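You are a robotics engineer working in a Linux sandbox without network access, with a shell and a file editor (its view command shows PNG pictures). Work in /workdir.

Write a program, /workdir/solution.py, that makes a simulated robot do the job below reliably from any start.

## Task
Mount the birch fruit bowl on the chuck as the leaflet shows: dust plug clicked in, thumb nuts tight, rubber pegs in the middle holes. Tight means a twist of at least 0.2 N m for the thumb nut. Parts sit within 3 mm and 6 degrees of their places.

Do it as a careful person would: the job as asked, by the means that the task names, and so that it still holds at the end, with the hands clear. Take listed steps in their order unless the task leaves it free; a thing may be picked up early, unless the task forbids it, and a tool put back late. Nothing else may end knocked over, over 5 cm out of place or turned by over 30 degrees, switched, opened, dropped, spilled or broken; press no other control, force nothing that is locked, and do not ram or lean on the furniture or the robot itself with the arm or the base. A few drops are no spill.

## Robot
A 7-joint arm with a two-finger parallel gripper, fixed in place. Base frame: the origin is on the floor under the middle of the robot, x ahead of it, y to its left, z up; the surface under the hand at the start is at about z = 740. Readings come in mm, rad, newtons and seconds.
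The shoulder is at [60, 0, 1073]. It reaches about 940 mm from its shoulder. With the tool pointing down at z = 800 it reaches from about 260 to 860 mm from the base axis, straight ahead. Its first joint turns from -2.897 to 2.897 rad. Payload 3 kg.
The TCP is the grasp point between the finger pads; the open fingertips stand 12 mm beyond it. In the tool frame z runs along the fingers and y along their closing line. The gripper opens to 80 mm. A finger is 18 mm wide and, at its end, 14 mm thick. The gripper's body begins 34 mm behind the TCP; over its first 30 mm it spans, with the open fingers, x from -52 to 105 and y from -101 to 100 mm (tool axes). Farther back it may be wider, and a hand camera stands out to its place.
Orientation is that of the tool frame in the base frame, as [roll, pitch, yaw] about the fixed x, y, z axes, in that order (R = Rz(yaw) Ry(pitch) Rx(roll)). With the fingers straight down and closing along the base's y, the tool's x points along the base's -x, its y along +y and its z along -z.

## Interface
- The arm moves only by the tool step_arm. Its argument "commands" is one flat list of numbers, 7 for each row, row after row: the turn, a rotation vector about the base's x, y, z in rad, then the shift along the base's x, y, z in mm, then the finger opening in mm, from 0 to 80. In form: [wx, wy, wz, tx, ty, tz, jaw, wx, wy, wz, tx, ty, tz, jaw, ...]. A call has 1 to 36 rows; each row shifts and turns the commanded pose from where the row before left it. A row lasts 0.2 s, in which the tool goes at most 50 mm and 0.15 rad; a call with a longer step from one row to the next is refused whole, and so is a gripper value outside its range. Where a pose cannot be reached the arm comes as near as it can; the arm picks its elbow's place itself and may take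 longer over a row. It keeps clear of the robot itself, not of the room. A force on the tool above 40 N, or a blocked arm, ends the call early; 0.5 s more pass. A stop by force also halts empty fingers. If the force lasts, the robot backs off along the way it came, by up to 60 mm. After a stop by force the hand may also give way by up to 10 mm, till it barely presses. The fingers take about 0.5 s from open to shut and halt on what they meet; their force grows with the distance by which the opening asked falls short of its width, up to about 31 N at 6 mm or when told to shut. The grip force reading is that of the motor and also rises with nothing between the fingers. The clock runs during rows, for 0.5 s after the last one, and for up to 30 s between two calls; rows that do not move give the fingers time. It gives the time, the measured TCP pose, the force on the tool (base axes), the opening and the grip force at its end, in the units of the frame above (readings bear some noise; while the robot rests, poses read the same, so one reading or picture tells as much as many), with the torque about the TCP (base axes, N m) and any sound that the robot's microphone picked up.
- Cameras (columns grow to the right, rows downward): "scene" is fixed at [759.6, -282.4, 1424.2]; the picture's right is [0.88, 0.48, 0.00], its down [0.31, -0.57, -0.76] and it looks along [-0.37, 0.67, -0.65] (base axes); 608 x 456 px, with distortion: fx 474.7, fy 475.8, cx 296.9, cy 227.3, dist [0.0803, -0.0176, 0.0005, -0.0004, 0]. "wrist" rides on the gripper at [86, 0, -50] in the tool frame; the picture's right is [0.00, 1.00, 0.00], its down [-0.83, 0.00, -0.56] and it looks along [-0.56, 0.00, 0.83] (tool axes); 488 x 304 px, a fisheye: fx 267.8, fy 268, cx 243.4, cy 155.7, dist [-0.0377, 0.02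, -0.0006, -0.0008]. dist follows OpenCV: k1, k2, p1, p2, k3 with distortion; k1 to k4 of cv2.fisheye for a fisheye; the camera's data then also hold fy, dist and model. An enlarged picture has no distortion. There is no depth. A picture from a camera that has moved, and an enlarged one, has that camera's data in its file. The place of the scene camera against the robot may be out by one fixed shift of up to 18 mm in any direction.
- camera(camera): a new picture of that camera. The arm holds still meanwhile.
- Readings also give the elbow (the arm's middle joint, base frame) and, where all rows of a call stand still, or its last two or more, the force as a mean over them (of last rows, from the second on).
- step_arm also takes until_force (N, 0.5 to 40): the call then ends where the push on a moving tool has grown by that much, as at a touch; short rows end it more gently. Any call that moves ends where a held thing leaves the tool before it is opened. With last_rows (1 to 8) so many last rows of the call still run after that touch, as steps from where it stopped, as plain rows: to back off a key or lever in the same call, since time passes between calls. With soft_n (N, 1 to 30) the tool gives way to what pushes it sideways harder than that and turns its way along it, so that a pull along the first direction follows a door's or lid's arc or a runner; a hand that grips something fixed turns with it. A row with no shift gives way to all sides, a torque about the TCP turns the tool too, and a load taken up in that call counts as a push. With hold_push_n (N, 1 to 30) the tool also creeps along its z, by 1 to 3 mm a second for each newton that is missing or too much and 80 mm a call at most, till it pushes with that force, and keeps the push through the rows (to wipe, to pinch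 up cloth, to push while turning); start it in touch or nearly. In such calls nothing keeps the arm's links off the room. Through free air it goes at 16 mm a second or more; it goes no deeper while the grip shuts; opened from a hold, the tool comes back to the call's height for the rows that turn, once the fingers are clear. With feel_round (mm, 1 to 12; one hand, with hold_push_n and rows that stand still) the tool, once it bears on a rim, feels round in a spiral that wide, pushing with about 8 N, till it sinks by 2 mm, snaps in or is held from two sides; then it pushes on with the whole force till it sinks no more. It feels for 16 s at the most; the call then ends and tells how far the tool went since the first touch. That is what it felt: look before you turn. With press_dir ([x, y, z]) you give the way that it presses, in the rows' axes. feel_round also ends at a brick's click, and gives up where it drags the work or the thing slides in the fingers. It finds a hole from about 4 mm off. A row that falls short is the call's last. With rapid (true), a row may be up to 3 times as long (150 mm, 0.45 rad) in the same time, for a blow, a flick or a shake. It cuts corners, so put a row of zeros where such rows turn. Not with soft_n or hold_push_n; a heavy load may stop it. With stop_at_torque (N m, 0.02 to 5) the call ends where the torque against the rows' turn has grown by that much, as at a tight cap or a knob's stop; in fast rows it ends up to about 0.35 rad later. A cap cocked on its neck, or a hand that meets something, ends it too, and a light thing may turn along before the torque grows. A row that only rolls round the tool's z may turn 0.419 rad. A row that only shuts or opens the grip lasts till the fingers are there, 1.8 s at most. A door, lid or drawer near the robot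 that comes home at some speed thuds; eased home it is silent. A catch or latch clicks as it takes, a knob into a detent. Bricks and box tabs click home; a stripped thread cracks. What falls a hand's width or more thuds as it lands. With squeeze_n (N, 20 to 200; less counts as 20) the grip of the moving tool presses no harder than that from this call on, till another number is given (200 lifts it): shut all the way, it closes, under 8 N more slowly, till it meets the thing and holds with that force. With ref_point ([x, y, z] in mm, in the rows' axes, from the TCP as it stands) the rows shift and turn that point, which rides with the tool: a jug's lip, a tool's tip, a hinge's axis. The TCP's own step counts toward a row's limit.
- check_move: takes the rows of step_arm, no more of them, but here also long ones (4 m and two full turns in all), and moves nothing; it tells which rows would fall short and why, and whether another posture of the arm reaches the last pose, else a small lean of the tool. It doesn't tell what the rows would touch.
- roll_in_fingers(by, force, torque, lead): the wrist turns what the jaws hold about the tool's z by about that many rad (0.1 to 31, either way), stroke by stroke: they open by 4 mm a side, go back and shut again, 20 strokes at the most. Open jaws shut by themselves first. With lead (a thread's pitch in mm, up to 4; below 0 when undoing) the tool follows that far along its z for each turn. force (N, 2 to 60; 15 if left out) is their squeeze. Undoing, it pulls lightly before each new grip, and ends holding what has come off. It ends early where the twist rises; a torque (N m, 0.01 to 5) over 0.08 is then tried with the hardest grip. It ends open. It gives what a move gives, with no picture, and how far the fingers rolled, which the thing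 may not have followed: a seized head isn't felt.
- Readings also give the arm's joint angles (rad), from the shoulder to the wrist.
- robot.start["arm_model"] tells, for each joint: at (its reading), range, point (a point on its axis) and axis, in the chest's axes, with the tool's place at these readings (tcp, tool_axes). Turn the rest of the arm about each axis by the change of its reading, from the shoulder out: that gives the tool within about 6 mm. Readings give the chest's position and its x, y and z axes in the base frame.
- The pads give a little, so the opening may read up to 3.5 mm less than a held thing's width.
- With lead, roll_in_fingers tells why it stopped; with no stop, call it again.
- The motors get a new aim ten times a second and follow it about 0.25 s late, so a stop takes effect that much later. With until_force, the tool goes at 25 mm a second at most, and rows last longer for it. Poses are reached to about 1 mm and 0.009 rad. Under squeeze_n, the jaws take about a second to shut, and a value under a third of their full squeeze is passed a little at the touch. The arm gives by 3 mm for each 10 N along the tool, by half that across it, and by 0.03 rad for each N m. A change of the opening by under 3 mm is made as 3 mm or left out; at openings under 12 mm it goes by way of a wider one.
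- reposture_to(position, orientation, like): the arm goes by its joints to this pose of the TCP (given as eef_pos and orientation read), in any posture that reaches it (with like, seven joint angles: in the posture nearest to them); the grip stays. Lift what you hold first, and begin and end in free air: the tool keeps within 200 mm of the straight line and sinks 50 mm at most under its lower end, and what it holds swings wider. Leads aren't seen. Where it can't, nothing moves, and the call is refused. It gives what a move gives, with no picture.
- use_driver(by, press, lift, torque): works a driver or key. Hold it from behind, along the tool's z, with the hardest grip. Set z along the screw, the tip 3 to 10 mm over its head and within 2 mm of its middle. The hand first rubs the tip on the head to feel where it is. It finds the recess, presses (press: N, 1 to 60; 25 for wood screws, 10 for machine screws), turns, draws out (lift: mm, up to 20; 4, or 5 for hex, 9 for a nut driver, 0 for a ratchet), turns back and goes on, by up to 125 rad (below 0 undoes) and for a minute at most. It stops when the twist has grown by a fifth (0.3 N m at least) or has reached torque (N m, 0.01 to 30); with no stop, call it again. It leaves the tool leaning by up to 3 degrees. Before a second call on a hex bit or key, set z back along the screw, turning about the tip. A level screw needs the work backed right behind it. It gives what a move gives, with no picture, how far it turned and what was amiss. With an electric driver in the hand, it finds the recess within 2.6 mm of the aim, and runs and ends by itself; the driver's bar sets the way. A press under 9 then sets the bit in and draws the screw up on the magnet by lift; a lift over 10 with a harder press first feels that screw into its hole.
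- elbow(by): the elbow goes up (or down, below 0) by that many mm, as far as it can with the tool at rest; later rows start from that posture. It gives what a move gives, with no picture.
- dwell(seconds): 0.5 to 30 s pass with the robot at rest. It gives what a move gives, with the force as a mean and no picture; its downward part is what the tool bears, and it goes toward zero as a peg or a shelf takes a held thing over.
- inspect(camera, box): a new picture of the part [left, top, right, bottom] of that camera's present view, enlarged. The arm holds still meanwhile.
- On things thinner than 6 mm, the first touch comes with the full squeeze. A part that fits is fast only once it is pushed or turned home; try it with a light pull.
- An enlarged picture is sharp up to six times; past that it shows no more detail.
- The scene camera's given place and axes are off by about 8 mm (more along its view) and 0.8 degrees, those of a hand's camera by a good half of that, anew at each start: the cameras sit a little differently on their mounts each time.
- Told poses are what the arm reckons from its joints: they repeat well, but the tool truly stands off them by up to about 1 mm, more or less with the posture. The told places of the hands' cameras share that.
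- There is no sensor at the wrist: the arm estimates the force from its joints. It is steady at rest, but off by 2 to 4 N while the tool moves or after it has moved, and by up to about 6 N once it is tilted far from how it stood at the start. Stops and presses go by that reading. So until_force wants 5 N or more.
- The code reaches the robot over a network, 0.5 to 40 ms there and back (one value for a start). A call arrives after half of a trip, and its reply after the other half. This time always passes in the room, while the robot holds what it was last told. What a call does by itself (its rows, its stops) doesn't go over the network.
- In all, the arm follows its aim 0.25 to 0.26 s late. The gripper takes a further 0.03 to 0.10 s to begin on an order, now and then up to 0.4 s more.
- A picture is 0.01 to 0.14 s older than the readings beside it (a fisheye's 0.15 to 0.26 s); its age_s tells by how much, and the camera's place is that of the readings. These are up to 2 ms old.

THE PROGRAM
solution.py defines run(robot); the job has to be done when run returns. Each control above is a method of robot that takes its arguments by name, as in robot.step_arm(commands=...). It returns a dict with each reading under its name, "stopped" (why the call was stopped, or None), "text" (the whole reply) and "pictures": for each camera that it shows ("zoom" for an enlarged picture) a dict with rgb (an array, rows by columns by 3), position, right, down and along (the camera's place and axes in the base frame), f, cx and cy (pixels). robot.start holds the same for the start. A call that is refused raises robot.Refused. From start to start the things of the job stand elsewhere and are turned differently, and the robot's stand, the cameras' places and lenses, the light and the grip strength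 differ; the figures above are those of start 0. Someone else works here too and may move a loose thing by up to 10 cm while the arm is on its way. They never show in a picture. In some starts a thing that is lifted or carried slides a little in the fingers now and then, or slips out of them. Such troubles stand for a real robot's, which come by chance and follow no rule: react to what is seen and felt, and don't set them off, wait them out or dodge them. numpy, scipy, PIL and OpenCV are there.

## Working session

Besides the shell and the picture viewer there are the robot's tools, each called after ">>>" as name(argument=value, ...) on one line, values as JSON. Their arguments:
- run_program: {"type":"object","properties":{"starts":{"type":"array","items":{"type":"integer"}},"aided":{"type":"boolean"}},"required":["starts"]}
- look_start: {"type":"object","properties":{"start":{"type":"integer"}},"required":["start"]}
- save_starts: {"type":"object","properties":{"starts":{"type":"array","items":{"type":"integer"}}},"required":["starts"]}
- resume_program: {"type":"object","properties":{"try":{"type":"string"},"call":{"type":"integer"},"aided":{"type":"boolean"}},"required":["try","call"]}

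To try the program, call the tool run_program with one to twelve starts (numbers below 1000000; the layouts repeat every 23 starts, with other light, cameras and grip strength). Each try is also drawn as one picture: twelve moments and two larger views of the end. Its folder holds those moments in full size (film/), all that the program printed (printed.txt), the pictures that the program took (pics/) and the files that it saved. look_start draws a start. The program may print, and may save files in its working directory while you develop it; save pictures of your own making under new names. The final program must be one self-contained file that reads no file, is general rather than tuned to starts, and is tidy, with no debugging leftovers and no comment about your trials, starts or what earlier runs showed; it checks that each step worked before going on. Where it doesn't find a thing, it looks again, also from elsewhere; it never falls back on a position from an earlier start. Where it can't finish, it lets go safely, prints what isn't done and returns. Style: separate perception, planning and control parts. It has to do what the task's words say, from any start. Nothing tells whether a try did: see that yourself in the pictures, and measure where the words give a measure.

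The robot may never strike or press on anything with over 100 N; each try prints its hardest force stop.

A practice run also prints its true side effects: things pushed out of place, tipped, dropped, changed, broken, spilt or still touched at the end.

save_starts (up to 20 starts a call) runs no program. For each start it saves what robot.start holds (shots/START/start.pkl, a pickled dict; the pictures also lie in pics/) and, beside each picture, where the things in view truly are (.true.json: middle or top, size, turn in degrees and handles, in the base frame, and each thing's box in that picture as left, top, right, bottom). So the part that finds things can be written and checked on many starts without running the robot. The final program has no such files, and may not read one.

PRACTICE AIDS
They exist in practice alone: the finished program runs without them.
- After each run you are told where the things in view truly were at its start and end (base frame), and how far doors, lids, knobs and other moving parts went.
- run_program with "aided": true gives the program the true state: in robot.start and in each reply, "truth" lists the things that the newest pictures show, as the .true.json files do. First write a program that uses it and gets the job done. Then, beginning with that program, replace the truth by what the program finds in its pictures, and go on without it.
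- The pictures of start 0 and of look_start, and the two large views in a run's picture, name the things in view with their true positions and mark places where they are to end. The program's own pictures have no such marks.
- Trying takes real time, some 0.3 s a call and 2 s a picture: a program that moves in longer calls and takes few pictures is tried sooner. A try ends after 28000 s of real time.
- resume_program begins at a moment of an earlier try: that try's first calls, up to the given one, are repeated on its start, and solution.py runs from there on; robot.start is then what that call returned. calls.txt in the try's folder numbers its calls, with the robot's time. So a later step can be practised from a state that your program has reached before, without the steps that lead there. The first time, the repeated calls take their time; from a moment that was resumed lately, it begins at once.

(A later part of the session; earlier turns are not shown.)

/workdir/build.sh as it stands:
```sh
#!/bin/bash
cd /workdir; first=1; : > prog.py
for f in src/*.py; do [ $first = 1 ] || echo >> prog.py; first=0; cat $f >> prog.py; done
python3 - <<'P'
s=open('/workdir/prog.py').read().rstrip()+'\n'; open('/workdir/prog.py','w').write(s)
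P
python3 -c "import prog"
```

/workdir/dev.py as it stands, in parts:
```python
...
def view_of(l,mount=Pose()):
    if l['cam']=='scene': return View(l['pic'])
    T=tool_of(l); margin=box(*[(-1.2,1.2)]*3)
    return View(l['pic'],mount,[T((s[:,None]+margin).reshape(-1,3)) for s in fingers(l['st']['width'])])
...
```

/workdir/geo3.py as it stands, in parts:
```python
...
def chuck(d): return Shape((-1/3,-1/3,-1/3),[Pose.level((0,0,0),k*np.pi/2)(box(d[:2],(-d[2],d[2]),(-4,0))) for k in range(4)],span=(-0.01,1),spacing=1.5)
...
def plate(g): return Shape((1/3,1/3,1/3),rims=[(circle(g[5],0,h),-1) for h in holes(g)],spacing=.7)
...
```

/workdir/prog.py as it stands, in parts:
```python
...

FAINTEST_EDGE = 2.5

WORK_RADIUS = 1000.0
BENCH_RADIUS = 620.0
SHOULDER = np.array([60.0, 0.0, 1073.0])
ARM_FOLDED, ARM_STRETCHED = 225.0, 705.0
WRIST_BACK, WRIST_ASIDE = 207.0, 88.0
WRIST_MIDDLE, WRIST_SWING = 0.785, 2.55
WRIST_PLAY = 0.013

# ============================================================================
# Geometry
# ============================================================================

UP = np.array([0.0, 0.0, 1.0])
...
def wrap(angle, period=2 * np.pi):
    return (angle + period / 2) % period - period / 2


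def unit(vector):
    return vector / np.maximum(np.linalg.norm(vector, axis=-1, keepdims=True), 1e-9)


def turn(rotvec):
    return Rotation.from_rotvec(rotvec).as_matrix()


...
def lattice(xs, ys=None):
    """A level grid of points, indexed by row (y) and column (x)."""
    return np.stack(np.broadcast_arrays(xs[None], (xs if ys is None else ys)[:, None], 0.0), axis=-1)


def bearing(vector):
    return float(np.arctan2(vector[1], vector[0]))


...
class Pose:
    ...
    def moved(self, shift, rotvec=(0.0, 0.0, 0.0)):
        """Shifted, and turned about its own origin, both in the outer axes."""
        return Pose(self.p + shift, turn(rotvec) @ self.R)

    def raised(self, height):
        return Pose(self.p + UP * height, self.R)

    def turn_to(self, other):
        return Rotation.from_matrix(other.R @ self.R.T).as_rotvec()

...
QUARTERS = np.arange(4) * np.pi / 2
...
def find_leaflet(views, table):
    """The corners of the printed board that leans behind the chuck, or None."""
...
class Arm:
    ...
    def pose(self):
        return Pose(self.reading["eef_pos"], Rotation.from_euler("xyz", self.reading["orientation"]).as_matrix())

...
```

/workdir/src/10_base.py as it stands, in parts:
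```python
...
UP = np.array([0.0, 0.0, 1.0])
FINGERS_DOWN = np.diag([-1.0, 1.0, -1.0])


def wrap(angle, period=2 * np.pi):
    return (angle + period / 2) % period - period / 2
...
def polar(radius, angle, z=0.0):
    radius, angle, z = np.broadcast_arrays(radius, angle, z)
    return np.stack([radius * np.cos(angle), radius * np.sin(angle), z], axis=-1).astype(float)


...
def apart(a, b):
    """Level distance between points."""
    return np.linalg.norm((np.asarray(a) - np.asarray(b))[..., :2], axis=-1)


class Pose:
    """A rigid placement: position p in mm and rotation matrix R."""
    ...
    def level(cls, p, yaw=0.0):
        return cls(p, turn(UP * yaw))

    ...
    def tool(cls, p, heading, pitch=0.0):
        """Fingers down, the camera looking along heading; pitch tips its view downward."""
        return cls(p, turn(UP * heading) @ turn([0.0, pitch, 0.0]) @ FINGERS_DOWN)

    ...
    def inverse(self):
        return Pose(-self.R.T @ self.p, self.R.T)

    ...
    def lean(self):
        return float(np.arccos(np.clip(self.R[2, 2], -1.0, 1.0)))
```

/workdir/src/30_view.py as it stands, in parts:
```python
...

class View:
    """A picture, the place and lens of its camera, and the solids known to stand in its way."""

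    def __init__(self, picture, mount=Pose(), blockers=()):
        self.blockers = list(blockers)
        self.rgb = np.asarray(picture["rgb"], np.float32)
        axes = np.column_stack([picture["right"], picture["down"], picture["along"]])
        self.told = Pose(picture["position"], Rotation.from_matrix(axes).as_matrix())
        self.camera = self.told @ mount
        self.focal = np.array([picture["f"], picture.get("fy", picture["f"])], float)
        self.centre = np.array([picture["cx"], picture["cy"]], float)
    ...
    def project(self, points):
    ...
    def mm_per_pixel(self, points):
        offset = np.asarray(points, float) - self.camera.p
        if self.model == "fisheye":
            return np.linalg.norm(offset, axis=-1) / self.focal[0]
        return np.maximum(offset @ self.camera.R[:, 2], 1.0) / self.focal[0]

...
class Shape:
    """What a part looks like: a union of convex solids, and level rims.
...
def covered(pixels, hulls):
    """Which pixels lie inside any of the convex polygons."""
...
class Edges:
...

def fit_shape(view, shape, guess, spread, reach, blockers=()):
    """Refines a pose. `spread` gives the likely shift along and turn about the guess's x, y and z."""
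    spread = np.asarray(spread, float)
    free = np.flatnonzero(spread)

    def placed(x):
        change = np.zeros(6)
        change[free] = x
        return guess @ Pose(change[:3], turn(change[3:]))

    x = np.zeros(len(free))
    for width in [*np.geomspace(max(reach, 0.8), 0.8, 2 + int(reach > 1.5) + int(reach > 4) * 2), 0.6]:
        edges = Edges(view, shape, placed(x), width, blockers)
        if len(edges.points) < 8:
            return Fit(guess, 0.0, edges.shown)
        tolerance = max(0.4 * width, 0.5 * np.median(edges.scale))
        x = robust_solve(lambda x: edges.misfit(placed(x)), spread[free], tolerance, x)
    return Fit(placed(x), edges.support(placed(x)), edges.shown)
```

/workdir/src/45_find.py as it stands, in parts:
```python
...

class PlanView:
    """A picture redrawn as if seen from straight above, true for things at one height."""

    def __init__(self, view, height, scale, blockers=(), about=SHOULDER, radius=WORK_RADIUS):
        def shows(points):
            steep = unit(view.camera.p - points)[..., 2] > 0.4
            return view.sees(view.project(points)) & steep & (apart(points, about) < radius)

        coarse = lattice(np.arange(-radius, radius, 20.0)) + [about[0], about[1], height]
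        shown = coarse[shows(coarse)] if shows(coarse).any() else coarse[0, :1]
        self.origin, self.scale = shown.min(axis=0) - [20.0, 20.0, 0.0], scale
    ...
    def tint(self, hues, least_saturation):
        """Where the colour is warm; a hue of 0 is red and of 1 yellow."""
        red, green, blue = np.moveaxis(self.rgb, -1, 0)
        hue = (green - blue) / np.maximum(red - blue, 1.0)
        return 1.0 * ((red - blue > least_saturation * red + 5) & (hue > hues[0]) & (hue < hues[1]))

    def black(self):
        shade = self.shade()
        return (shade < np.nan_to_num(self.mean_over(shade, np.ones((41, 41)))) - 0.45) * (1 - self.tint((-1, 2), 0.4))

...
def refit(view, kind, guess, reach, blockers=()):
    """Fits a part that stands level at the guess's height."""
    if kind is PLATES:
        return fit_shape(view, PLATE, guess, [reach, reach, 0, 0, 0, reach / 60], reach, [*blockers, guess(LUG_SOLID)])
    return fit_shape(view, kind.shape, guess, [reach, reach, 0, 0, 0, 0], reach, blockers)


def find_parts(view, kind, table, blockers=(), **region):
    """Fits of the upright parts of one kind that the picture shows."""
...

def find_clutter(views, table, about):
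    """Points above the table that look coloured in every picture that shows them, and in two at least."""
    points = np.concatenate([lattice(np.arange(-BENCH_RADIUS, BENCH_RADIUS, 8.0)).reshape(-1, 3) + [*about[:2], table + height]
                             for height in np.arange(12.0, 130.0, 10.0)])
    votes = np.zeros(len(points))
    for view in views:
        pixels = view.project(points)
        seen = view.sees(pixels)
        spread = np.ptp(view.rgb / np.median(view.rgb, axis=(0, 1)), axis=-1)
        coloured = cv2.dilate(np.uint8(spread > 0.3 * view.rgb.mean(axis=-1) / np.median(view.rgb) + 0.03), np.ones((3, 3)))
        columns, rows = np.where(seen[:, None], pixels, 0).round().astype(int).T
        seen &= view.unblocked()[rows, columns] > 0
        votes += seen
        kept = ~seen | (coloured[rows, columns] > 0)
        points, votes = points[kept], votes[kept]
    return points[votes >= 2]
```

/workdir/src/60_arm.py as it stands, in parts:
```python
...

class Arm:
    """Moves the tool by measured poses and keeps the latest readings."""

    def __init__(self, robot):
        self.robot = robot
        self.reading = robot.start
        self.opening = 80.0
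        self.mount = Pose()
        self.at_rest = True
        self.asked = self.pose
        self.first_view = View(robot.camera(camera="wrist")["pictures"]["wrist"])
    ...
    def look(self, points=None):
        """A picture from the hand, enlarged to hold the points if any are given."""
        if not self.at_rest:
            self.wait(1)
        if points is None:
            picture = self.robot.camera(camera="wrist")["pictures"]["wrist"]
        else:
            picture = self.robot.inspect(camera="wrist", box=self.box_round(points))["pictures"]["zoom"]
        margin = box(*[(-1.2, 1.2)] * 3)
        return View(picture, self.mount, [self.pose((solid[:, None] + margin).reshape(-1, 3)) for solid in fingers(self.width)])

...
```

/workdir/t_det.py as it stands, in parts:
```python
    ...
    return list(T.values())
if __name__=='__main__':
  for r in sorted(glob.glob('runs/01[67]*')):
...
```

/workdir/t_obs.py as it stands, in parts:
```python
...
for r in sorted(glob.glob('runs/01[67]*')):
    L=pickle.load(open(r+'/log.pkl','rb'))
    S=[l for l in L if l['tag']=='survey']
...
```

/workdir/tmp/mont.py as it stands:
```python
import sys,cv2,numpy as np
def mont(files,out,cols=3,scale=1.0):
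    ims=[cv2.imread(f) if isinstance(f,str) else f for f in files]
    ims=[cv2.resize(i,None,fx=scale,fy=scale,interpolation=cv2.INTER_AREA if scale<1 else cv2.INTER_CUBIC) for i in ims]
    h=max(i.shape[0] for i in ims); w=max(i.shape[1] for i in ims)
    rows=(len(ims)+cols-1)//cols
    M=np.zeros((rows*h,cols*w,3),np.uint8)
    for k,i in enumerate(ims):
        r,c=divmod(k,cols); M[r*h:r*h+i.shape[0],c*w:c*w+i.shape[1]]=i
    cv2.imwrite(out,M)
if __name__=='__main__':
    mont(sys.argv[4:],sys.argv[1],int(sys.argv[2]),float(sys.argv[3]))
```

```bash
cd /workdir
cat > src/00_head.py <<'E'
"""Mounts the fruit bowl in the chuck's button jaws, in the order of the leaflet.

Lengths are in mm and angles in rad. Perception fits the outlines of the kit's
parts to pictures from the hand camera, planning picks grasps and routes that
keep clear of what has been seen, and control carries them out and checks them.
"""

import collections
import copy
import dataclasses
import itertools

import cv2
import numpy as np
from scipy.spatial import ConvexHull, cKDTree
from scipy.spatial.transform import Rotation
E
cat >> src/10_base.py <<'E'

def ring(radius, z, centre=(0.0, 0.0), count=48):
    return polar(radius, np.arange(count) * 2 * np.pi / count, z) + [centre[0], centre[1], 0.0]


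def lathe(*profile, count=48):
    return np.concatenate([ring(radius, z, count=count) for radius, z in profile])


def box(xs, ys, zs):
    return np.array(list(itertools.product(xs, ys, zs)), float)


def grown(points, margin):
    """Corners whose hull holds the points with a margin (one value, or one for each axis)."""
    return (np.reshape(points, (-1, 1, 3)) + box(*[(-1, 1)] * 3) * margin).reshape(-1, 3)


class Solid:
    """The convex hull of some points."""

    def __init__(self, points):
        hull = ConvexHull(points)
        self.corners, self.faces = hull.points[hull.vertices], hull.points[hull.simplices]
        self.planes = np.unique(hull.equations.round(3), axis=0)

    def distance(self, points):
        """How far the points are outside, at least; below 0 inside."""
        return (points @ self.planes[:, :3].T + self.planes[:, 3]).max(axis=-1)

    def skin(self, spacing=4.0):
        """Points all over the surface."""
        points = []
        for face in self.faces:
            count = int(np.linalg.norm(np.ptp(face, axis=0)) / spacing) + 1
            i, j = np.triu_indices(count + 1)
            points.append(np.column_stack([i, j - i, count - j]) / count @ face)
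        points = np.concatenate(points)
        return points[np.unique((points / spacing).round(), axis=0, return_index=True)[1]]


def drum(radius, bottom, top, centre=(0.0, 0.0)):
    return Solid(lathe((radius, bottom), (radius, top), count=16) + [centre[0], centre[1], 0.0])

E
python3 - <<'P'
s=open('src/10_base.py').read()
s=s.replace("R[2, 2], -1.0, 1.0)))\n\n\n\ndef","R[2, 2], -1.0, 1.0)))\n\n\ndef")
s=s.replace("FINGERS_DOWN = np.diag([-1.0, 1.0, -1.0])\n","FINGERS_DOWN = np.diag([-1.0, 1.0, -1.0])\nQUARTERS = np.arange(4) * np.pi / 2\nSHOULDER = np.array([60.0, 0.0, 1073.0])\n")
open('src/10_base.py','w').write(s)
s=open('src/30_view.py').read()
s=s.replace("====\n\nclass View","====\n\nFAINTEST_EDGE = 2.5\n\n\nclass View")
open('src/30_view.py','w').write(s)
s=open('src/45_find.py').read()
s=s.replace("====\n\nclass PlanView","====\n\nWORK_RADIUS = 1000.0        # about the shoulder\nBENCH_RADIUS = 620.0        # about the chuck\n\n\nclass PlanView")
s=s[:s.index("def find_clutter")].rstrip()+"\n\n"
open('src/45_find.py','w').write(s)
P
cat > src/40_parts.py <<'E'
# ============================================================================
# Perception: the kit (z = 0 where a part rests; on the chuck, at the jaws' top)
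# ============================================================================

BRIGHT, DARK = (0.33, 0.34, 0.33), (-0.5, -0.4, -0.1)
RED, YELLOW = (1.0, -0.7, -0.3), (0.7, 0.3, -1.0)
WOOD = ((0.35, 0.9), 0.25)

LEAFLET_HEIGHT, LEAFLET_BORDER = 310.0, 35.0
JAW_HEIGHT, BORE_TOP = 82.0, -4.0
STUD_RADIUS, STUD_TOP, DOWEL_RADIUS = 38.0, 23.0, 81.3
PLATE_TOP, PLATE_RADIUS, PEG_RING = 8.0, 126.6, 103.9
PLUG_TOP, PLUG_SNAP = 25.6, 6.4
NUT_THREAD = 6.0
LUG = np.array([64.8, 0.0, 21.0])
LUG_SOLID = box((55.4, 74.2), (-11.0, 11.0), (PLATE_TOP, LUG[2]))
PLATE_HOLES = np.vstack([[STUD_RADIUS, 0, 0], [DOWEL_RADIUS, 0, 0],
                         *(polar([88.8, PEG_RING, 118.0], side * np.pi / 8) for side in (-1, 1))])
JAWS = [Pose.level((0, 0, 0), angle) for angle in QUARTERS]


def sector(z, count=40):
    """The edge of a jaw plate."""
    def arc(radius, count):
        half = np.pi / 4 - np.arcsin(1.0 / radius)
        return polar(radius, np.linspace(-half, half, count), z)
    return np.vstack([arc(PLATE_RADIUS, count), arc(21.0, count // 4)[::-1]])


CHUCK = Shape(DARK, [jaw(box((20.15, 88.15), (-11.95, 11.95), (BORE_TOP, 0))) for jaw in JAWS],
              span=(-0.01, 1.0), spacing=1.5)
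PLUG = Shape(RED, [lathe((10.0, 0), (10.0, 8.4)),
                   lathe((13.25, 8.4), (14.1, 9.2), (14.1, 24.4), (13.75, 25.2), (12.95, PLUG_TOP))], spacing=0.7)
NUT = Shape(YELLOW, [lathe((8.0, 0), (8.0, 14.1)),
                     lathe((12.8, 14.1), (12.8, 24.1), (12.1, 24.8), (10.8, 25.4))], spacing=0.7)
PEG = Shape(DARK, [lathe((8.55, 0), (8.55, 13.1), (6.45, 18.65), (5.85, 19.25))], spacing=0.5)
BOWL = Shape(YELLOW, [lathe((94.7, 0), (94.8, 4), (93.9, 10), (91.8, 17), (86.9, 25), (80, 33), (69, 40), (53, 46), count=96),
                      lathe((25, 45), (25, 64))], spacing=2.5)
PLATE = Shape(BRIGHT, rims=[(ring(3.1, PLATE_TOP, hole, 24), -1) for hole in PLATE_HOLES] + [(sector(PLATE_TOP), 1)])

CHUCK_BULK = [drum(60.0, -JAW_HEIGHT, BORE_TOP)] + [solid for jaw in JAWS for solid in (
    Solid(jaw(box((20, 88), (-12, 12), (-22, 0)))),
    drum(3.0, 0.0, STUD_TOP, jaw([STUD_RADIUS, 0, 0])), drum(3.0, 0.0, PLATE_TOP, jaw([DOWEL_RADIUS, 0, 0])))]


@dataclasses.dataclass(eq=False)
class Kind:
    """A kind of part: how it looks, how it is held and where it goes."""

    name: str
    shape: Shape
    colour: object          # marks its colour in a plan view
    radius: float
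    waist: float            # the height of its widest place
    bulk: list              # convex solids that hold it
    pinch: tuple            # the point between the pads
    floor: float            # the fingertips stay above this height
    width: float            # between the pads
    seats: list             # its poses on the chuck
    mouth: float            # it may first touch this far above its seat
    proud: float = 0.0      # it rests this far above its seat till it is pressed or screwed home
    stands_on: float = 0.0  # height of its holder

    def __post_init__(self):
        self.skin = np.concatenate([solid.skin() for solid in self.bulk])


PLUGS = Kind(
    "dust plug", PLUG, lambda plan: plan.tint((-0.5, 0.22), 0.35), radius=14.1, waist=20.0,
    bulk=[drum(10.0, 0.0, 8.4), drum(14.1, 8.4, PLUG_TOP)], pinch=(0, 0, 20.0), floor=12.0, width=27.0,
    seats=[Pose((0, 0, 11.0 - PLUG_TOP))], mouth=10.6, proud=PLUG_SNAP)
PLATES = Kind(
    "jaw plate", PLATE, None, radius=60.0, waist=PLATE_TOP,
    bulk=[Solid(np.vstack([sector(0.0, 8), sector(PLATE_TOP, 8)])), Solid(LUG_SOLID)],
    pinch=(LUG[0], 0, 16.0), floor=10.0, width=20.5, seats=JAWS, mouth=STUD_TOP)
NUTS = Kind(
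    "thumb nut", NUT, lambda plan: plan.tint((0.45, 1.0), 0.58), radius=12.8, waist=19.0,
    bulk=[drum(8.0, 0.0, 14.1), drum(12.8, 14.1, 25.4)], pinch=(0, 0, 20.5), floor=11.0, width=24.7,
    seats=[Pose(jaw([STUD_RADIUS, 0, PLATE_TOP])) for jaw in JAWS], mouth=STUD_TOP - PLATE_TOP, proud=NUT_THREAD)
PEGS = Kind(
    "rubber peg", PEG, lambda plan: 0.33 * (plan.black() - plan.tint(*WOOD)), radius=8.5, waist=10.0,
    bulk=[drum(4.0, -8.0, 0.0), drum(8.55, 0.0, 19.25)], pinch=(0, 0, 9.0), floor=3.0, width=16.0,
    seats=[Pose(polar(PEG_RING, angle, PLATE_TOP)) for angle in np.arange(1, 16, 2) * np.pi / 8],
    mouth=8.0, stands_on=15.0)
BOWLS = Kind(
    "fruit bowl", BOWL, lambda plan: plan.tint(*WOOD), radius=94.0, waist=15.0,
    bulk=[Solid(lathe((95, 0), (93, 17), (81, 33), (54, 47), (25, 51), count=24)), drum(25.0, 50.0, 65.0)],
    pinch=(0, 0, 60.0), floor=54.0, width=50.0, seats=[Pose((0, 0, PLATE_TOP))], mouth=19.25)
KINDS = (PLUGS, PLATES, NUTS, PEGS, BOWLS)


def fingers(opening):
    """The corners of the fingers' convex pieces, in the tool frame."""
    inner = opening / 2
    return [piece * [1, side, 1] for side in (-1, 1) for piece in (
        box((-9, 9), (inner, inner + 14), (-12, 12)),
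        np.vstack([box((-10, 10), (inner + 3, inner + 16), (-8,)), box((-11, 11), (inner + 3, inner + 34), (-34,))]))]

E
cat > src/48_bench.py <<'E'
# ============================================================================
# Perception: the map of the bench
# ============================================================================

@dataclasses.dataclass(eq=False)
class Part:
    kind: Kind
    pose: Pose

    @property
    def spot(self):
        return self.pose(self.kind.pinch)

    def corners(self):
        return [self.pose(solid.corners) for solid in self.kind.bulk]


class Bench:
    """Where the chuck, the fixed things and the parts are, as last seen."""

    def __init__(self, chuck, leaflet):
        self.chuck, self.table = chuck, chuck.p[2] - JAW_HEIGHT
        self.loose, self.mounted = [], []
        self.fixtures, self.fixed_skin = [], np.zeros((0, 3))
        self.footprints, self.ruled_out = [], []
        for solid in CHUCK_BULK:
            self.add_fixture(chuck(solid.corners))
        if leaflet is not None:
            self.add_fixture(grown(leaflet, 3.0))

    def add_fixture(self, corners):
        self.fixtures.append(corners)
        self.fixed_skin = np.vstack([self.fixed_skin, Solid(corners).skin()])
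        self.footprints.append(corners[corners[:, 2] < self.table + 5])

    def others(self, part):
        return [other for other in self.loose + self.mounted if other is not part]

    def skin(self, without=None):
        """Points all over everything that stands on the bench."""
        return np.vstack([self.fixed_skin, *(part.pose(part.kind.skin) for part in self.others(without))])

    def blockers(self, height, without=None):
        """What of the known things rises above this height, and so can hide things there."""
        solids = self.fixtures + [corners for part in self.others(without) for corners in part.corners()]
        return [np.maximum(corners, [-np.inf, -np.inf, height]) for corners in solids if corners[:, 2].max() > height + 3]

    def free_seats(self, kind):
        seats = [Part(kind, self.chuck @ seat) for seat in kind.seats]
        return [seat.pose for seat in seats
                if all(apart(seat.spot, part.spot) > 10 for part in self.mounted if part.kind is kind)]

    def missing(self, kind):
        return len(kind.seats) - sum(part.kind is kind for part in self.loose + self.mounted)

    def take_stock(self, views, kind, about, radius):
        """Enters missing parts of a kind, those first that most pictures agree on."""
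        blockers = self.blockers(self.table + kind.stands_on + kind.waist)
        sightings = [(Part(kind, fit.pose), fit.support ** 2, view.mm_per_pixel(fit.pose.p)) for view in views
                     for fit in find_parts(view, kind, self.table, blockers, about=about, radius=radius)]

        def credit(part):
            doubted = any(other.kind is kind and apart(other.spot, part.spot) < 15 for other in self.ruled_out)
            return sum(weight for other, weight, _ in sightings if apart(other.spot, part.spot) < 12) * (0.2 if doubted else 1)

        for part, _, _ in sorted(sightings, key=lambda seen: seen[2] / seen[1] - 100 * credit(seen[0])):
            if self.missing(kind) and credit(part) > 0.45 and self.has_room_for(part):
                self.enter(part)

    def has_room_for(self, part):
        return all(apart(part.spot, other.spot) > 0.6 * (part.kind.radius + other.kind.radius) for other in self.loose)

    def enter(self, part):
        self.loose.append(part)
        self.footprints.extend(part.corners())
        if part.kind.stands_on:
            self.add_fixture(lathe((36, self.table), (36, part.pose.p[2]), count=12) + part.pose.p * [1, 1, 0])

    def dressed(self, kinds):
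        """The bench as it will be once all parts of these kinds are on the chuck."""
        future = copy.copy(self)
        future.loose = [part for part in self.loose if part.kind not in kinds]
        future.mounted = [Part(kind, self.chuck @ seat) for kind in kinds for seat in kind.seats]
        return future

    def sight(self, view, part, reach):
        """Fits a loose part anew. True if it is there."""
        blockers = self.blockers(part.pose.p[2] + part.kind.waist, part)
        fit = refit(view, part.kind, part.pose, reach, blockers)
        if fit.support < 0.5 or fit.shown < 0.25:
            return False
        part.pose = fit.pose
        return True

    def sight_chuck(self, view, blockers):
        """The chuck's pose as this picture shows it, from the plates on it or else from its jaws."""
        plates = [self.chuck.inverse() @ part.pose for part in self.mounted if part.kind is PLATES]
        shape = Shape(BRIGHT, rims=[(plate(rim), sign) for plate in plates for rim, sign in PLATE.rims]) if plates else CHUCK
        height = self.chuck.p[2] + (PLATE_TOP if plates else 0.0)
        fit = fit_shape(view, shape, self.chuck, [1, 1, 1, 0, 0, 0.004], 2.0, [*blockers, *self.blockers(height)])
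        return fit.pose if fit.support > 0.5 and fit.shown > 0.08 else self.chuck


def sight_held(view, part, tool):
    """The pose of a part between the fingers, where it may have slid or swivelled; None if it isn't seen."""
    pinch = Pose(part.spot, tool.R)
    own = pinch.inverse() @ part.pose
    shape = part.kind.shape.placed(own)
    blockers = [part.pose(LUG_SOLID)] if part.kind is PLATES else []
    fits = [fit_shape(view, shape, pinch, spread, reach, blockers) for spread, reach in (
        ([1.0, 0.5, 1.0, 0.003, 0.005, 0.02], 2.5), ([3.0, 0.5, 3.0, 0.01, 0.1, 0.03], 6.0))]
    fit = fits[int(fits[1].support > fits[0].support + 0.1)]
    return fit.pose @ own if fit.support > 0.4 else None

E
grep -n "span" src/30_view.py
```

```text
86:    the solids' outline only the stretch between the heights `span` is used.
91:    def __init__(self, signal, solids=(), rims=(), span=(-np.inf, np.inf), spacing=1.0):
93:        self.span, self.spacing = span, spacing
102:            keep = (loop[:, 2] >= self.span[0]) & (loop[:, 2] <= self.span[1])
108:            keep = ~covered(view.project(pose(loop)), [] if self.span[0] < np.inf else hulls)
```

```bash
cd /workdir && python3 - <<'P'
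s=open('src/30_view.py').read()
s=s.replace('''            keep = ~covered(view.project(pose(loop)), [] if self.span[0] < np.inf else hulls)
            points.append(loop[keep])
            normals.append(sign * normal[keep])
''','''            points.append(loop)
            normals.append(sign * normal)
''')
s=s.replace('''def fit_shape(view, shape, guess, spread, reach, blockers=()):
    """Refines a pose. `spread` gives the likely shift along and turn about the guess's x, y and z."""
    spread = np.asarray(spread, float)
''','''def fit_shape(view, shape, guess, spread, reach, blockers=(), pivot=None):
    """Refines a pose. `spread` gives the likely shift along and turn about the x, y and z of `pivot`, or of the guess."""
    spread, pivot = np.asarray(spread, float), pivot or guess
''')
s=s.replace("        return guess @ Pose(change[:3], turn(change[3:]))","        return pivot @ Pose(change[:3], turn(change[3:])) @ pivot.inverse() @ guess")
open('src/30_view.py','w').write(s)
s=open('src/48_bench.py').read()
s=s[:s.index("def sight_held")]+'''def sight_held(view, part, tool):
    """The pose of a part between the fingers, where it may have slid or swivelled; None if it isn't seen."""
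    blockers = [part.pose(LUG_SOLID)] if part.kind is PLATES else []
    snug, loose = (fit_shape(view, part.kind.shape, part.pose, spread, reach, blockers, Pose(part.spot, tool.R))
                   for spread, reach in (([1.0, 0.5, 1.0, 0.003, 0.005, 0.02], 2.5), ([3.0, 0.5, 3.0, 0.01, 0.1, 0.03], 6.0)))
    fit = loose if loose.support > snug.support + 0.1 else snug
    return fit.pose if fit.support > 0.4 else None

'''
open('src/48_bench.py','w').write(s)
P
cat > src/50_plan.py <<'E'
# ============================================================================
# Planning
# ============================================================================

ARM_FOLDED, ARM_STRETCHED = 225.0, 705.0    # range of the wrist's distance from the shoulder
WRIST_BACK, WRIST_ASIDE = 207.0, 88.0       # the wrist's place against the TCP
WRIST_MIDDLE, WRIST_SWING = 0.785, 2.55     # range of wrist_angle
EASY_REACH = 500.0
PITCHES = (0.0, 0.15, -0.15, 0.3, -0.3, 0.45, 0.6, 0.75)
TAKE_SLACK, LEAVE_SLACK = 16.0, 9.0         # opening beyond a part's width
HOVER = 55.0
HAND_BODY = [Solid(grown(corners, 5.0)) for corners in (
    box((-32, 32), (-102, 102), (-100, -34)), box((-52, 0), (-22, 22), (-100, -34)),
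    box((32, 105), (-18, 18), (-100, -34)), lathe((65, -280), (65, -100), count=8))]

Transfer = collections.namedtuple("Transfer", "hand way_out goal")


def hand_solids(opening):
    return HAND_BODY + [Solid(grown(piece, (1.5, 1.5, 0.0))) for piece in fingers(opening)]


def load_solids(kind, held):
    """A part as solids in the tool frame."""
    return [Solid(held(solid.corners)) for solid in kind.bulk]


def backed(hand, distance):
    return hand @ Pose((0.0, 0.0, -distance))


def wrist_angle(pose):
    """The tool's heading against its bearing from the shoulder, on the branch that the wrist can reach."""
    return wrap(pose.heading - bearing(pose.p - SHOULDER) - WRIST_MIDDLE) + WRIST_MIDDLE


def within_reach(pose, spare=0.0):
    """Whether the arm can hold the tool there with its elbow up and its joints off their ends."""
    along, outward = pose.R[:, 2], unit((pose.p - SHOULDER) * [1, 1, 0])
    wrist = pose([0.0, 0.0, -WRIST_BACK]) - WRIST_ASIDE * unit(outward - along * (outward @ along))
    sideways = abs(np.cross(outward, along)[2])
    return (ARM_FOLDED + spare < np.linalg.norm(wrist - SHOULDER) < ARM_STRETCHED - spare
            and abs(wrist_angle(pose) - WRIST_MIDDLE) < WRIST_SWING - 1.5 * sideways - spare / 100)


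def between(start, goal, step, swivel=0.14):
    """Poses along the straight line to the goal; the wrist turns the way round that its range allows."""
    swing = wrist_angle(goal) - wrist_angle(start) + wrap(bearing(goal.p - SHOULDER) - bearing(start.p - SHOULDER))
    tip = Rotation.from_matrix(turn(-UP * swing) @ goal.R @ start.R.T).as_rotvec()
    count = int(max(1, np.ceil(np.linalg.norm(goal.p - start.p) / step),
                    np.ceil((abs(swing) + np.linalg.norm(tip)) / swivel)))
    return [Pose(start.p + (goal.p - start.p) * t, turn(UP * swing * t) @ turn(tip * t) @ start.R)
            for t in np.arange(1, count + 1) / count]


def trace(path, step=20.0):
    return [pose for start, goal in zip(path, path[1:]) for pose in between(start, goal, step)]


class Room:
    """The free space over the bench."""

    FAR = 25.0

    def __init__(self, bench, without=None):
        self.points, self.table = bench.skin(without), bench.table

    def gap(self, solids, pose):
        """The least distance, up to FAR, from the solids at this pose to anything on the bench, or to its top."""
        corners = pose(np.concatenate([solid.corners for solid in solids]))
        points = (self.within(self.points, corners) - pose.p) @ pose.R
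        gaps = [solid.distance(self.within(points, solid.corners)).min(initial=self.FAR) for solid in solids]
        return min(*gaps, corners[:, 2].min() - self.table)

    def within(self, points, corners):
        for axis in (2, 1, 0):
            along = points[:, axis]
            points = points[(along > corners[:, axis].min() - self.FAR) & (along < corners[:, axis].max() + self.FAR)]
        return points

    def passable(self, solids, poses, margin=0.0, spare=0.0):
        return (all(within_reach(pose, spare) for pose in poses)
                and all(self.gap(solids, pose) > margin for pose in poses))


def plan_route(room, solids, start, goal):
    """Poses that lead up, across and down to the goal, no higher than is needed; None if there are none."""
    for margin, rise, pull in itertools.product((18.0, 3.0), np.arange(0.0, 330.0, 20.0), (0.0, 1.0)):
        height = max(start.p[2], goal.p[2]) + rise
        first, last = (pose.raised(height - pose.p[2]) for pose in (start, goal))
        across = between(first, last, 20.0)
        middle = across[(len(across) - 1) // 2]
        outward = (middle.p - SHOULDER) * [1, 1, 0]
        middle = middle.moved(pull * (EASY_REACH * unit(outward) - outward))
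        if room.passable(solids, trace([first, middle, last]), margin, -8.0):
            return [first, middle, last, goal]
    return None


def plan_way_out(room, solids, hand):
    """Poses that bring a gripped part to where it can rise freely, or None."""
    shifts = [np.zeros(3), *(polar(distance, angle) for distance in (25, 50, 80, 120) for angle in np.arange(12) * np.pi / 6)]
    for shift, rise in itertools.product(shifts, (12.0, 22.0, 6.0)):
        way = [hand.raised(rise), hand.raised(rise).moved(shift)]
        if room.passable(solids, trace([*way, way[1].raised(110.0)], 12.0), 1.0 if shift.any() else 2.5, -5.0):
            return way
    return None


def hand_on(part, heading, pitch):
    """The tool pose that pinches a part near the fingertips."""
    pose = Pose.tool(part.spot, heading, pitch)
    lowest = pose(box((-9, 9), (0,), (6,)))[:, 2].min()
    return backed(pose, 6.0).raised(max(0.0, part.pose.p[2] + part.kind.floor - lowest))


def awkwardness(room, solids, hand):
    """How unfit a tool pose is for taking or leaving a part; infinite if the hand can't get there and away."""
    if not room.passable(solids, [hand, *(backed(hand, distance) for distance in (HOVER / 3, HOVER * 2 / 3, HOVER)),
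                                  *(backed(hand, HOVER).raised(height) for height in (30.0, 70.0))]):
        return np.inf
    cramped = 15.0 - min(room.gap(HAND_BODY, hand), 15.0) + 8.0 - min(room.gap(solids[len(HAND_BODY):], hand.raised(6.0)), 8.0)
    return cramped + abs(wrist_angle(hand) - 0.3) + 6.0 * (not within_reach(hand, 15.0))


def plan_transfer(bench, part, goals, tool):
    """The handiest way to take a part so that it can be left at one of the goal poses; None if there is none."""
    kind, room = part.kind, Room(bench, part)
    taking, leaving, holding = (hand_solids(kind.width + slack) for slack in (TAKE_SLACK, LEAVE_SLACK, 0.0))
    headings = part.pose.yaw + QUARTERS if kind is PLATES else np.arange(24) * np.pi / 12
    best, least = None, np.inf
    for pitch in PITCHES:
        if 25.0 * abs(pitch) >= least:
            break
        hands = [hand_on(part, heading, pitch) for heading in headings]
        costs = [25.0 * abs(pitch) + awkwardness(room, taking, hand) + 1.5 * np.linalg.norm(tool.turn_to(hand)) ** 0.5
                 for hand in hands]
        for index in np.argsort(costs)[:4]:
            hand = hands[index]
            if costs[index] < least:
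                held = hand.inverse() @ part.pose
                extra, goal = plan_landing(room, leaving, kind, held, goals)
                if costs[index] + extra < least:
                    way_out = plan_way_out(room, holding + load_solids(kind, held), hand)
                    if way_out:
                        best, least = Transfer(hand, way_out, goal), costs[index] + extra
                        if kind is not PLATES:
                            break
    return best


def plan_landing(room, solids, kind, held, goals):
    """The cost of the handiest of the goal poses for a part held in this way, and that pose."""
    least, best = np.inf, None
    for rank, goal in enumerate(goals):
        for spin in [0.0] if kind is PLATES else np.arange(16) * np.pi / 8:
            pose = goal @ Pose.level((0, 0, 0), spin)
            cost = awkwardness(room, solids, pose @ held.inverse()) + 0.5 * rank
            if cost < least:
                least, best = cost, pose
        if best and kind is not PLATES:
            break
    return least, best


def plan_rests(bench, part):
    """Free places on the bench to set a part down, from where it is easily taken again; the best first."""
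    kind, skin = part.kind, bench.skin(part)
    known = Solid(grown(np.concatenate(bench.footprints) * [1, 1, 0], (0, 0, 500.0)))
    spots = lattice(np.arange(-BENCH_RADIUS, BENCH_RADIUS, 15.0)).reshape(-1, 3) + bench.chuck.p - UP * JAW_HEIGHT
    size = 1.5 * kind.radius if kind is PLATES else kind.radius
    spots = spots[(known.distance(spots) < -size - 10) & (apart(spots, bench.chuck.p) > PLATE_RADIUS + 90)]
    free = cKDTree(skin[:, :2]).query(spots[:, :2])[0] - size
    costs = (0.05 * apart(spots, part.spot) + 0.3 * np.maximum(abs(apart(spots, SHOULDER) - EASY_REACH) - 130, 0)
             - np.minimum(free, 55.0) - 0.2 * np.minimum(apart(spots, bench.chuck.p), 280.0))
    chosen = []
    for spot in spots[np.argsort(costs)][free[np.argsort(costs)] > 6.0]:
        if len(chosen) < 6 and all(apart(spot, other) > 40 for other in chosen):
            chosen.append(spot)
    return [Pose.level(spot, bearing(spot - SHOULDER) - WRIST_MIDDLE + half) @ Pose(np.multiply(kind.pinch, [-1, -1, 0]))
            for spot in chosen for half in ((0.0, np.pi) if kind is PLATES else (0.0,))]

E
python3 - <<'P'
s=open('src/60_arm.py').read()
s=s.replace("====\n\nclass Arm","====\n\nWRIST_PLAY = 0.013\n\n\nclass Arm")
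s=s.replace('''        margin = box(*[(-1.2, 1.2)] * 3)
        return View(picture, self.mount, [self.pose((solid[:, None] + margin).reshape(-1, 3)) for solid in fingers(self.width)])''','''        return View(picture, self.mount, [self.pose(grown(piece, 1.2)) for piece in fingers(self.width)])''')
open('src/60_arm.py','w').write(s)
P
./build.sh
cat > t_plan.py <<'E'
from dev import *
import time,glob
def mk(r):
    L=pickle.load(open(r+'/log.pkl','rb')); S=[l for l in L if l['tag']=='survey']
    m=Pose(*S[0]['extra']['mount']); C=Pose.level(*S[0]['extra']['chuck'])
    b=Bench(C,find_leaflet([view_of(l,m) for l in L if l['tag']=='leaflet'],740))
    for k in (BOWLS,PLATES,PEGS,NUTS,PLUGS): b.take_stock([view_of(l,m) for l in S],k,C.p,BENCH_RADIUS)
    return b
if __name__=='__main__':
  for r in ['016_start23','016_start24','017_start27','017_start29','017_start30','017_start34']:
    t=time.time(); b=mk('runs/'+r); print(r,[b.missing(k) for k in KINDS],round(time.time()-t,1))
    pickle.dump((b.chuck,b.fixtures[len(CHUCK_BULK)],[(KINDS.index(p.kind),p.pose) for p in b.loose]),open(f'tmp/bench_{r}.pkl','wb'))
    tool=Pose.tool(b.chuck.p+UP*100,bearing(b.chuck.p-SHOULDER))
    for kind in KINDS:
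        out=[]
        for p in [p for p in b.loose if p.kind is kind]:
            t=time.time(); T=plan_transfer(b,p,b.free_seats(kind),tool)
            s=f"d{apart(p.spot,b.chuck.p):.0f} r{apart(p.spot,SHOULDER):.0f}"
            if T is None:
                R=plan_rests(b,p); T=plan_transfer(b,p,R,tool); s+=f' REST{len(R)}'+('' if T else ' NONE')
                g=b.free_seats(kind)[0]
            else: g=T.goal
            if T: s+=f" p{np.pi-T.hand.lean:.2f} w{wrist_angle(T.hand):.1f} o{apart(T.way_out[1].p,T.hand.p):.0f}"
            out.append(s+f" {time.time()-t:.0f}s"); b.loose.remove(p); b.mounted.append(Part(kind,g))
        print('  ',kind.name[-4:],' | '.join(out))
E
python3 t_plan.py
```

```text
Traceback (most recent call last):
  File "/workdir/t_plan.py", line 11, in <module>
    t=time.time(); b=mk('runs/'+r); print(r,[b.missing(k) for k in KINDS],round(time.time()-t,1))
                     ~~^^^^^^^^^^^
  File "/workdir/t_plan.py", line 7, in mk
    for k in (BOWLS,PLATES,PEGS,NUTS,PLUGS): b.take_stock([view_of(l,m) for l in S],k,C.p,BENCH_RADIUS)
                                             ~~~~~~~~~~~~^^^^^^^^^^^^^^^^^^^^^^^^^^^^^^^^^^^^^^^^^^^^^^
  File "/workdir/prog.py", line 714, in take_stock
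    for fit in find_parts(view, kind, self.table, blockers, about=about, radius=radius)]
               ~~~~~~~~~~^^^^^^^^^^^^^^^^^^^^^^^^^^^^^^^^^^^^^^^^^^^^^^^^^^^^^^^^^^^^^^
  File "/workdir/prog.py", line 607, in find_parts
    else round_guesses(view, kind, height, blockers, **region))
         ~~~~~~~~~~~~~^^^^^^^^^^^^^^^^^^^^^^^^^^^^^^^^^^^^^^^^
  File "/workdir/prog.py", line 593, in round_guesses
    return [Pose(place - UP * kind.waist) for place, _ in plan.peaks([score], 0.35, 2 * kind.radius, kind.count + 4)]
                                                                                                     ^^^^^^^^^^
AttributeError: 'Kind' object has no attribute 'count'
```

```bash
cd /workdir && sed -i 's/kind.count + 4/len(kind.seats) + 4/' src/45_find.py && ./build.sh && python3 t_plan.py
```

```text
016_start23 [0, 0, 0, 0, 0] 22.3
   plug d133 r463 p0.15 w-0.8 o0 0s
   late d208 r499 p0.00 w1.2 o0 0s | d195 r713 p0.45 w0.9 o0 0s | d393 r642 p0.00 w0.2 o0 0s | d396 r828 p0.30 w-0.0 o0 0s
    nut d355 r516 p0.00 w0.5 o0 0s | d161 r431 REST0 NONE 1s | d247 r403 p0.00 w0.2 o0 0s | d285 r494 p0.00 w0.4 o0 0s
    peg d386 r639 p0.00 w1.3 o0 0s | d393 r596 p0.00 w-0.2 o0 0s | d432 r706 p0.00 w-0.2 o0 0s | d436 r748 p0.00 w-0.3 o0 0s | d386 r683 p0.00 w1.3 o0 0s | d391 r726 p0.00 w-0.1 o0 0s | d432 r665 p0.00 w0.6 o0 0s | d438 r624 p0.00 w0.6 o0 0s
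   bowl d227 r633 p0.00 w1.3 o0 0s
016_start24 [0, 0, 0, 0, 0] 23.8
   plug d187 r393 p0.15 w-0.1 o0 1s
   late d204 r679 p0.00 w1.4 o0 0s | d409 r589 p0.00 w1.2 o0 0s | d229 r463 p0.00 w-1.4 o0 0s | d390 r762 p0.00 w-0.7 o0 0s
    nut d172 r528 p0.30 w1.4 o0 0s | d237 r560 p0.00 w1.0 o0 0s | d334 r503 p0.00 w0.7 o0 0s | d309 r449 p0.00 w0.6 o0 0s
    peg d395 r658 p0.00 w-0.1 o0 0s | d387 r736 p0.00 w1.4 o0 0s | d432 r763 p0.00 w0.7 o0 0s | d388 r697 p0.00 w-0.1 o0 0s | d434 r726 p0.00 w0.7 o0 0s | d393 r777 p0.00 w-0.2 o0 0s | d438 r803 p0.15 w0.4 o0 0s | d440 r688 p0.00 w0.8 o0 0s
   bowl d233 r707 p0.00 w1.7 o0 0s
017_start27 [0, 0, 0, 0, 0] 19.3
   plug d191 r364 REST0 NONE 1s
   late d204 r617 p0.15 w1.1 o0 0s | d387 r737 p0.00 w1.5 o0 0s | d181 r357 REST0 NONE 0s | d345 r493 p0.00 w2.4 o0 0s
    nut d159 r445 REST0 NONE 1s | d253 r477 p0.00 w0.3 o0 0s | d236 r364 p0.00 w0.5 o0 0s | d311 r418 p0.00 w0.7 o0 0s
    peg d437 r744 p0.00 w-0.1 o0 0s | d386 r638 p0.00 w-0.1 o0 0s | d393 r601 p0.00 w-0.0 o0 0s | d432 r706 p0.00 w-0.1 o0 0s | d386 r677 p0.00 w0.7 o0 0s | d432 r669 p0.00 w0.8 o0 0s | d392 r716 p0.00 w0.6 o0 0s | d438 r633 p0.00 w0.8 o0 0s
   bowl d168 r581 p0.45 w-0.4 o80 4s
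017_start29 [1, 0, 0, 0, 0] 18.3
   plug 
   late d180 r532 p0.00 w-1.7 o0 0s | d359 r575 p0.00 w-0.9 o0 0s | d418 r749 p0.00 w0.4 o0 0s | d212 r330 REST0 NONE 0s
    nut d201 r349 p0.00 w1.2 o0 0s | d159 r405 REST0 NONE 1s | d122 r341 REST0 NONE 1s | d305 r328 p0.00 w0.7 o0 0s
    peg d392 r646 p0.00 w1.6 o0 0s | d386 r605 p0.00 w1.4 o0 0s | d386 r566 p0.00 w1.5 o0 0s | d437 r673 p0.00 w0.7 o0 0s | d431 r634 p0.00 w0.7 o0 0s | d392 r529 p0.00 w-0.0 o0 0s | d432 r597 p0.00 w0.8 o0 0s | d437 r562 p0.00 w0.8 o0 0s
   bowl d253 r568 p0.00 w0.7 o0 0s
017_start30 [0, 0, 0, 0, 0] 24.6
   plug d210 r482 REST0 NONE 2s
   late d259 r587 p0.00 w1.1 o0 0s | d442 r672 p0.00 w-0.9 o0 0s | d217 r819 REST0 NONE 0s | d392 r859 REST0 NONE 0s
    nut d122 r596 REST0 NONE 1s | d216 r524 p0.00 w0.5 o0 0s | d428 r631 p0.00 w0.6 o0 0s | d224 r582 p0.15 w0.6 o0 0s
    peg d393 r708 p0.00 w-0.2 o0 0s | d386 r751 p0.00 w1.3 o0 0s | d432 r775 p0.15 w0.6 o0 0s | d438 r733 p0.00 w0.6 o0 0s | d386 r794 p0.15 w2.6 o0 0s | d432 r817 p0.30 w0.3 o0 0s | d392 r839 p0.45 w2.8 o0 0s | d437 r860 REST0 NONE 0s
   bowl d229 r732 p0.00 w1.3 o0 0s
017_start34 [0, 0, 0, 0, 0] 20.9
   plug d213 r336 REST0 NONE 1s
   late d182 r680 p0.45 w0.9 o0 0s | d360 r648 p0.00 w1.4 o0 0s | d185 r438 p0.00 w-0.6 o25 0s | d427 r863 REST0 NONE 0s
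    nut d95 r445 REST0 NONE 1s | d218 r377 p0.00 w0.4 o0 0s | d305 r414 p0.00 w0.6 o0 0s | d368 r416 p0.00 w0.8 o0 0s
    peg d394 r661 p0.00 w1.2 o0 0s | d440 r682 p0.00 w0.8 o0 0s | d388 r571 p0.00 w-0.3 o0 0s | d388 r616 p0.00 w1.2 o0 0s | d434 r594 p0.00 w0.8 o0 0s | d432 r637 p0.00 w0.8 o0 0s | d395 r527 p0.00 w-0.2 o0 0s | d438 r552 p0.00 w0.9 o0 0s
   bowl d195 r549 p0.15 w1.5 o50 1s
```

```bash
cd /workdir && python3 - <<'P'
s=open('src/50_plan.py').read()
s=s.replace("(0, 0, 500.0)))\n    spots","(0, 0, 2000.0)))\n    spots")
open('src/50_plan.py','w').write(s)
P
./build.sh
cat > t_plan2.py <<'E'
from dev import *
import time,sys
def load(r):
    C,L,P=pickle.load(open(f'tmp/bench_{r}.pkl','rb')); b=Bench(C,L)
    for k,p in P: b.enter(Part(KINDS[k],p))
    return b
def table(b,p,opening=None):
    room=Room(b,p); S=hand_solids(p.kind.width+TAKE_SLACK); be=bearing(p.spot-SHOULDER)
    H=p.pose.yaw+QUARTERS if p.kind is PLATES else be+np.arange(-3,7)*np.pi/6
    print('      ',' '.join(f'{wrist_angle(hand_on(p,h,0)):7.1f}' for h in H))
    for pitch in sorted(PITCHES):
        o=[]
        for h in H:
            T=hand_on(p,h,pitch); o.append(''.join('.' if within_reach(q) else 'R' for q in (T,backed(T,HOVER),backed(T,HOVER).raised(70)))+f'{room.gap(S,T):4.0f}')
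        print(f'{pitch:6.2f}',' '.join(o))
if __name__=='__main__':
  for r,k,d in (('017_start27',PLATES,181),('017_start29',PLATES,212),('017_start30',PLATES,217),('017_start30',PLATES,392),('017_start30',PEGS,437),('017_start34',PLATES,427)):
    b=load(r); p=min([p for p in b.loose if p.kind is k],key=lambda p:abs(apart(p.spot,b.chuck.p)-d)+(0 if k is PLATES else -apart(p.spot,SHOULDER))); print(r,k.name,apart(p.spot,SHOULDER).round()); table(b,p)
E
python3 t_plan2.py
```

```text
017_start27 jaw plate 357.0
           0.9     2.5    -2.2    -0.7
 -0.30 ...  -9 ... -15 RRR -14 ..R  10
 -0.15 ... -14 ... -13 RRR -14 ...  10
  0.00 ... -14 ... -10 RRR -14 ...  10
  0.15 ... -14 ...  -9 RRR -14 ...  10
  0.30 ... -14 ..R   2 RRR  -9 ...  10
  0.45 ... -14 .RR   9 RRR  -3 ...  -2
  0.60 ... -14 .RR   9 RRR   0 ... -14
  0.75 ... -13 .RR   7 RRR   5 ... -22
017_start29 jaw plate 330.0
           3.2    -1.5     0.0     1.6
 -0.30 ...   4 RRR  10 .RR  10 ...  10
 -0.15 ...   6 .RR  10 .RR  10 ...  10
  0.00 ...   8 ...  10 ...   8 ...  10
  0.15 .RR  10 ...  10 ...   6 ...  10
  0.30 .RR  10 RRR  10 ...   4 ...  10
  0.45 .RR   9 RRR   9 ...   2 ...   9
  0.60 .RR   9 RRR   7 ...   2 ...   9
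  0.75 .RR   7 RRR  -8 ...   2 ...   7
017_start30 jaw plate 819.0
           1.5     3.0    -1.7    -0.1
 -0.30 RRR  -5 RRR -15 RRR   9 ...   8
 -0.15 RRR  -0 RRR  -9 RRR  10 R..   2
  0.00 RRR   6 RRR  -3 RRR  10 RRR  -3
  0.15 RRR  10 R..   2 RRR  10 RRR  -9
  0.30 RRR  10 ...   8 RRR   8 RRR -15
  0.45 RRR   9 ...   3 RRR  -3 RRR -21
  0.60 RRR   9 ...  -6 RRR -11 RRR -26
  0.75 RRR   7 ...  -6 RRR -18 RRR -30
017_start30 jaw plate 859.0
           3.5    -1.2     0.4     1.9
 -0.30 RRR  10 RRR  10 RR.  10 RRR  10
 -0.15 RRR  10 RRR  10 RRR  10 RRR  10
  0.00 RRR  10 RRR  10 RRR  10 RRR  10
  0.15 RRR  10 RRR  10 RRR  10 RRR  10
  0.30 RRR  10 RRR  10 RRR  10 RRR  10
  0.45 RRR   9 RRR   9 RRR   9 RRR   9
  0.60 RRR   9 RRR   9 RRR   9 RRR   9
  0.75 RRR   7 RRR   7 RRR   7 RRR   7
017_start30 rubber peg 860.0
          -1.6    -1.0    -0.5    -0.0     0.5     1.0     1.6     2.1     2.6     3.1
 -0.30 RRR   2 RRR   2 RRR   2 R..  -5 RRR  -5 RRR   2 RRR   2 RRR   2 RRR   2 RRR   2
 -0.15 RRR   2 RRR   2 RRR   3 RRR   2 RRR   2 RRR   2 RRR   2 RRR   2 RRR   2 RRR   3
  0.00 RRR   3 RRR   3 RRR   3 RRR   3 RRR   3 RRR   3 RRR   3 RRR   3 RRR   3 RRR   3
  0.15 RRR   2 RRR   2 RRR   2 RRR   3 RRR   2 RRR   2 RRR   2 RRR   2 RRR   3 RRR   2
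  0.30 RRR   2 RRR   2 RRR   2 RRR   2 RRR   2 RRR   2 RRR   2 RRR   2 RRR   2 R..   2
  0.45 RRR   2 RRR   2 RRR   2 RRR   2 RRR   2 RRR   1 RRR   2 RRR   2 R..   0 R..  -0
  0.60 RRR   1 RRR   2 RRR   2 RRR   2 RRR   2 RRR   0 RRR   2 RRR  -1 ...  -7 ...  -7
  0.75 RRR  -4 RRR   2 RRR   2 RRR   1 RRR   2 RRR  -1 RRR  -2 RR.  -6 ... -13 ... -13
017_start34 jaw plate 863.0
           3.9    -0.8     0.8     2.3
 -0.30 RRR  10 RRR  10 RRR  10 RRR  10
 -0.15 RRR  10 RRR  10 RRR  10 RRR  10
  0.00 RRR  10 RRR  10 RRR  10 RRR  10
  0.15 RRR  10 RRR  10 RRR  10 RRR  10
  0.30 RRR  10 RRR  10 RRR  10 RRR  10
  0.45 RRR   9 RRR   9 RRR   9 RR.   9
  0.60 RRR   9 RRR   9 RRR   9 R..   9
  0.75 RRR   7 RRR   7 RRR   7 R..   7
```

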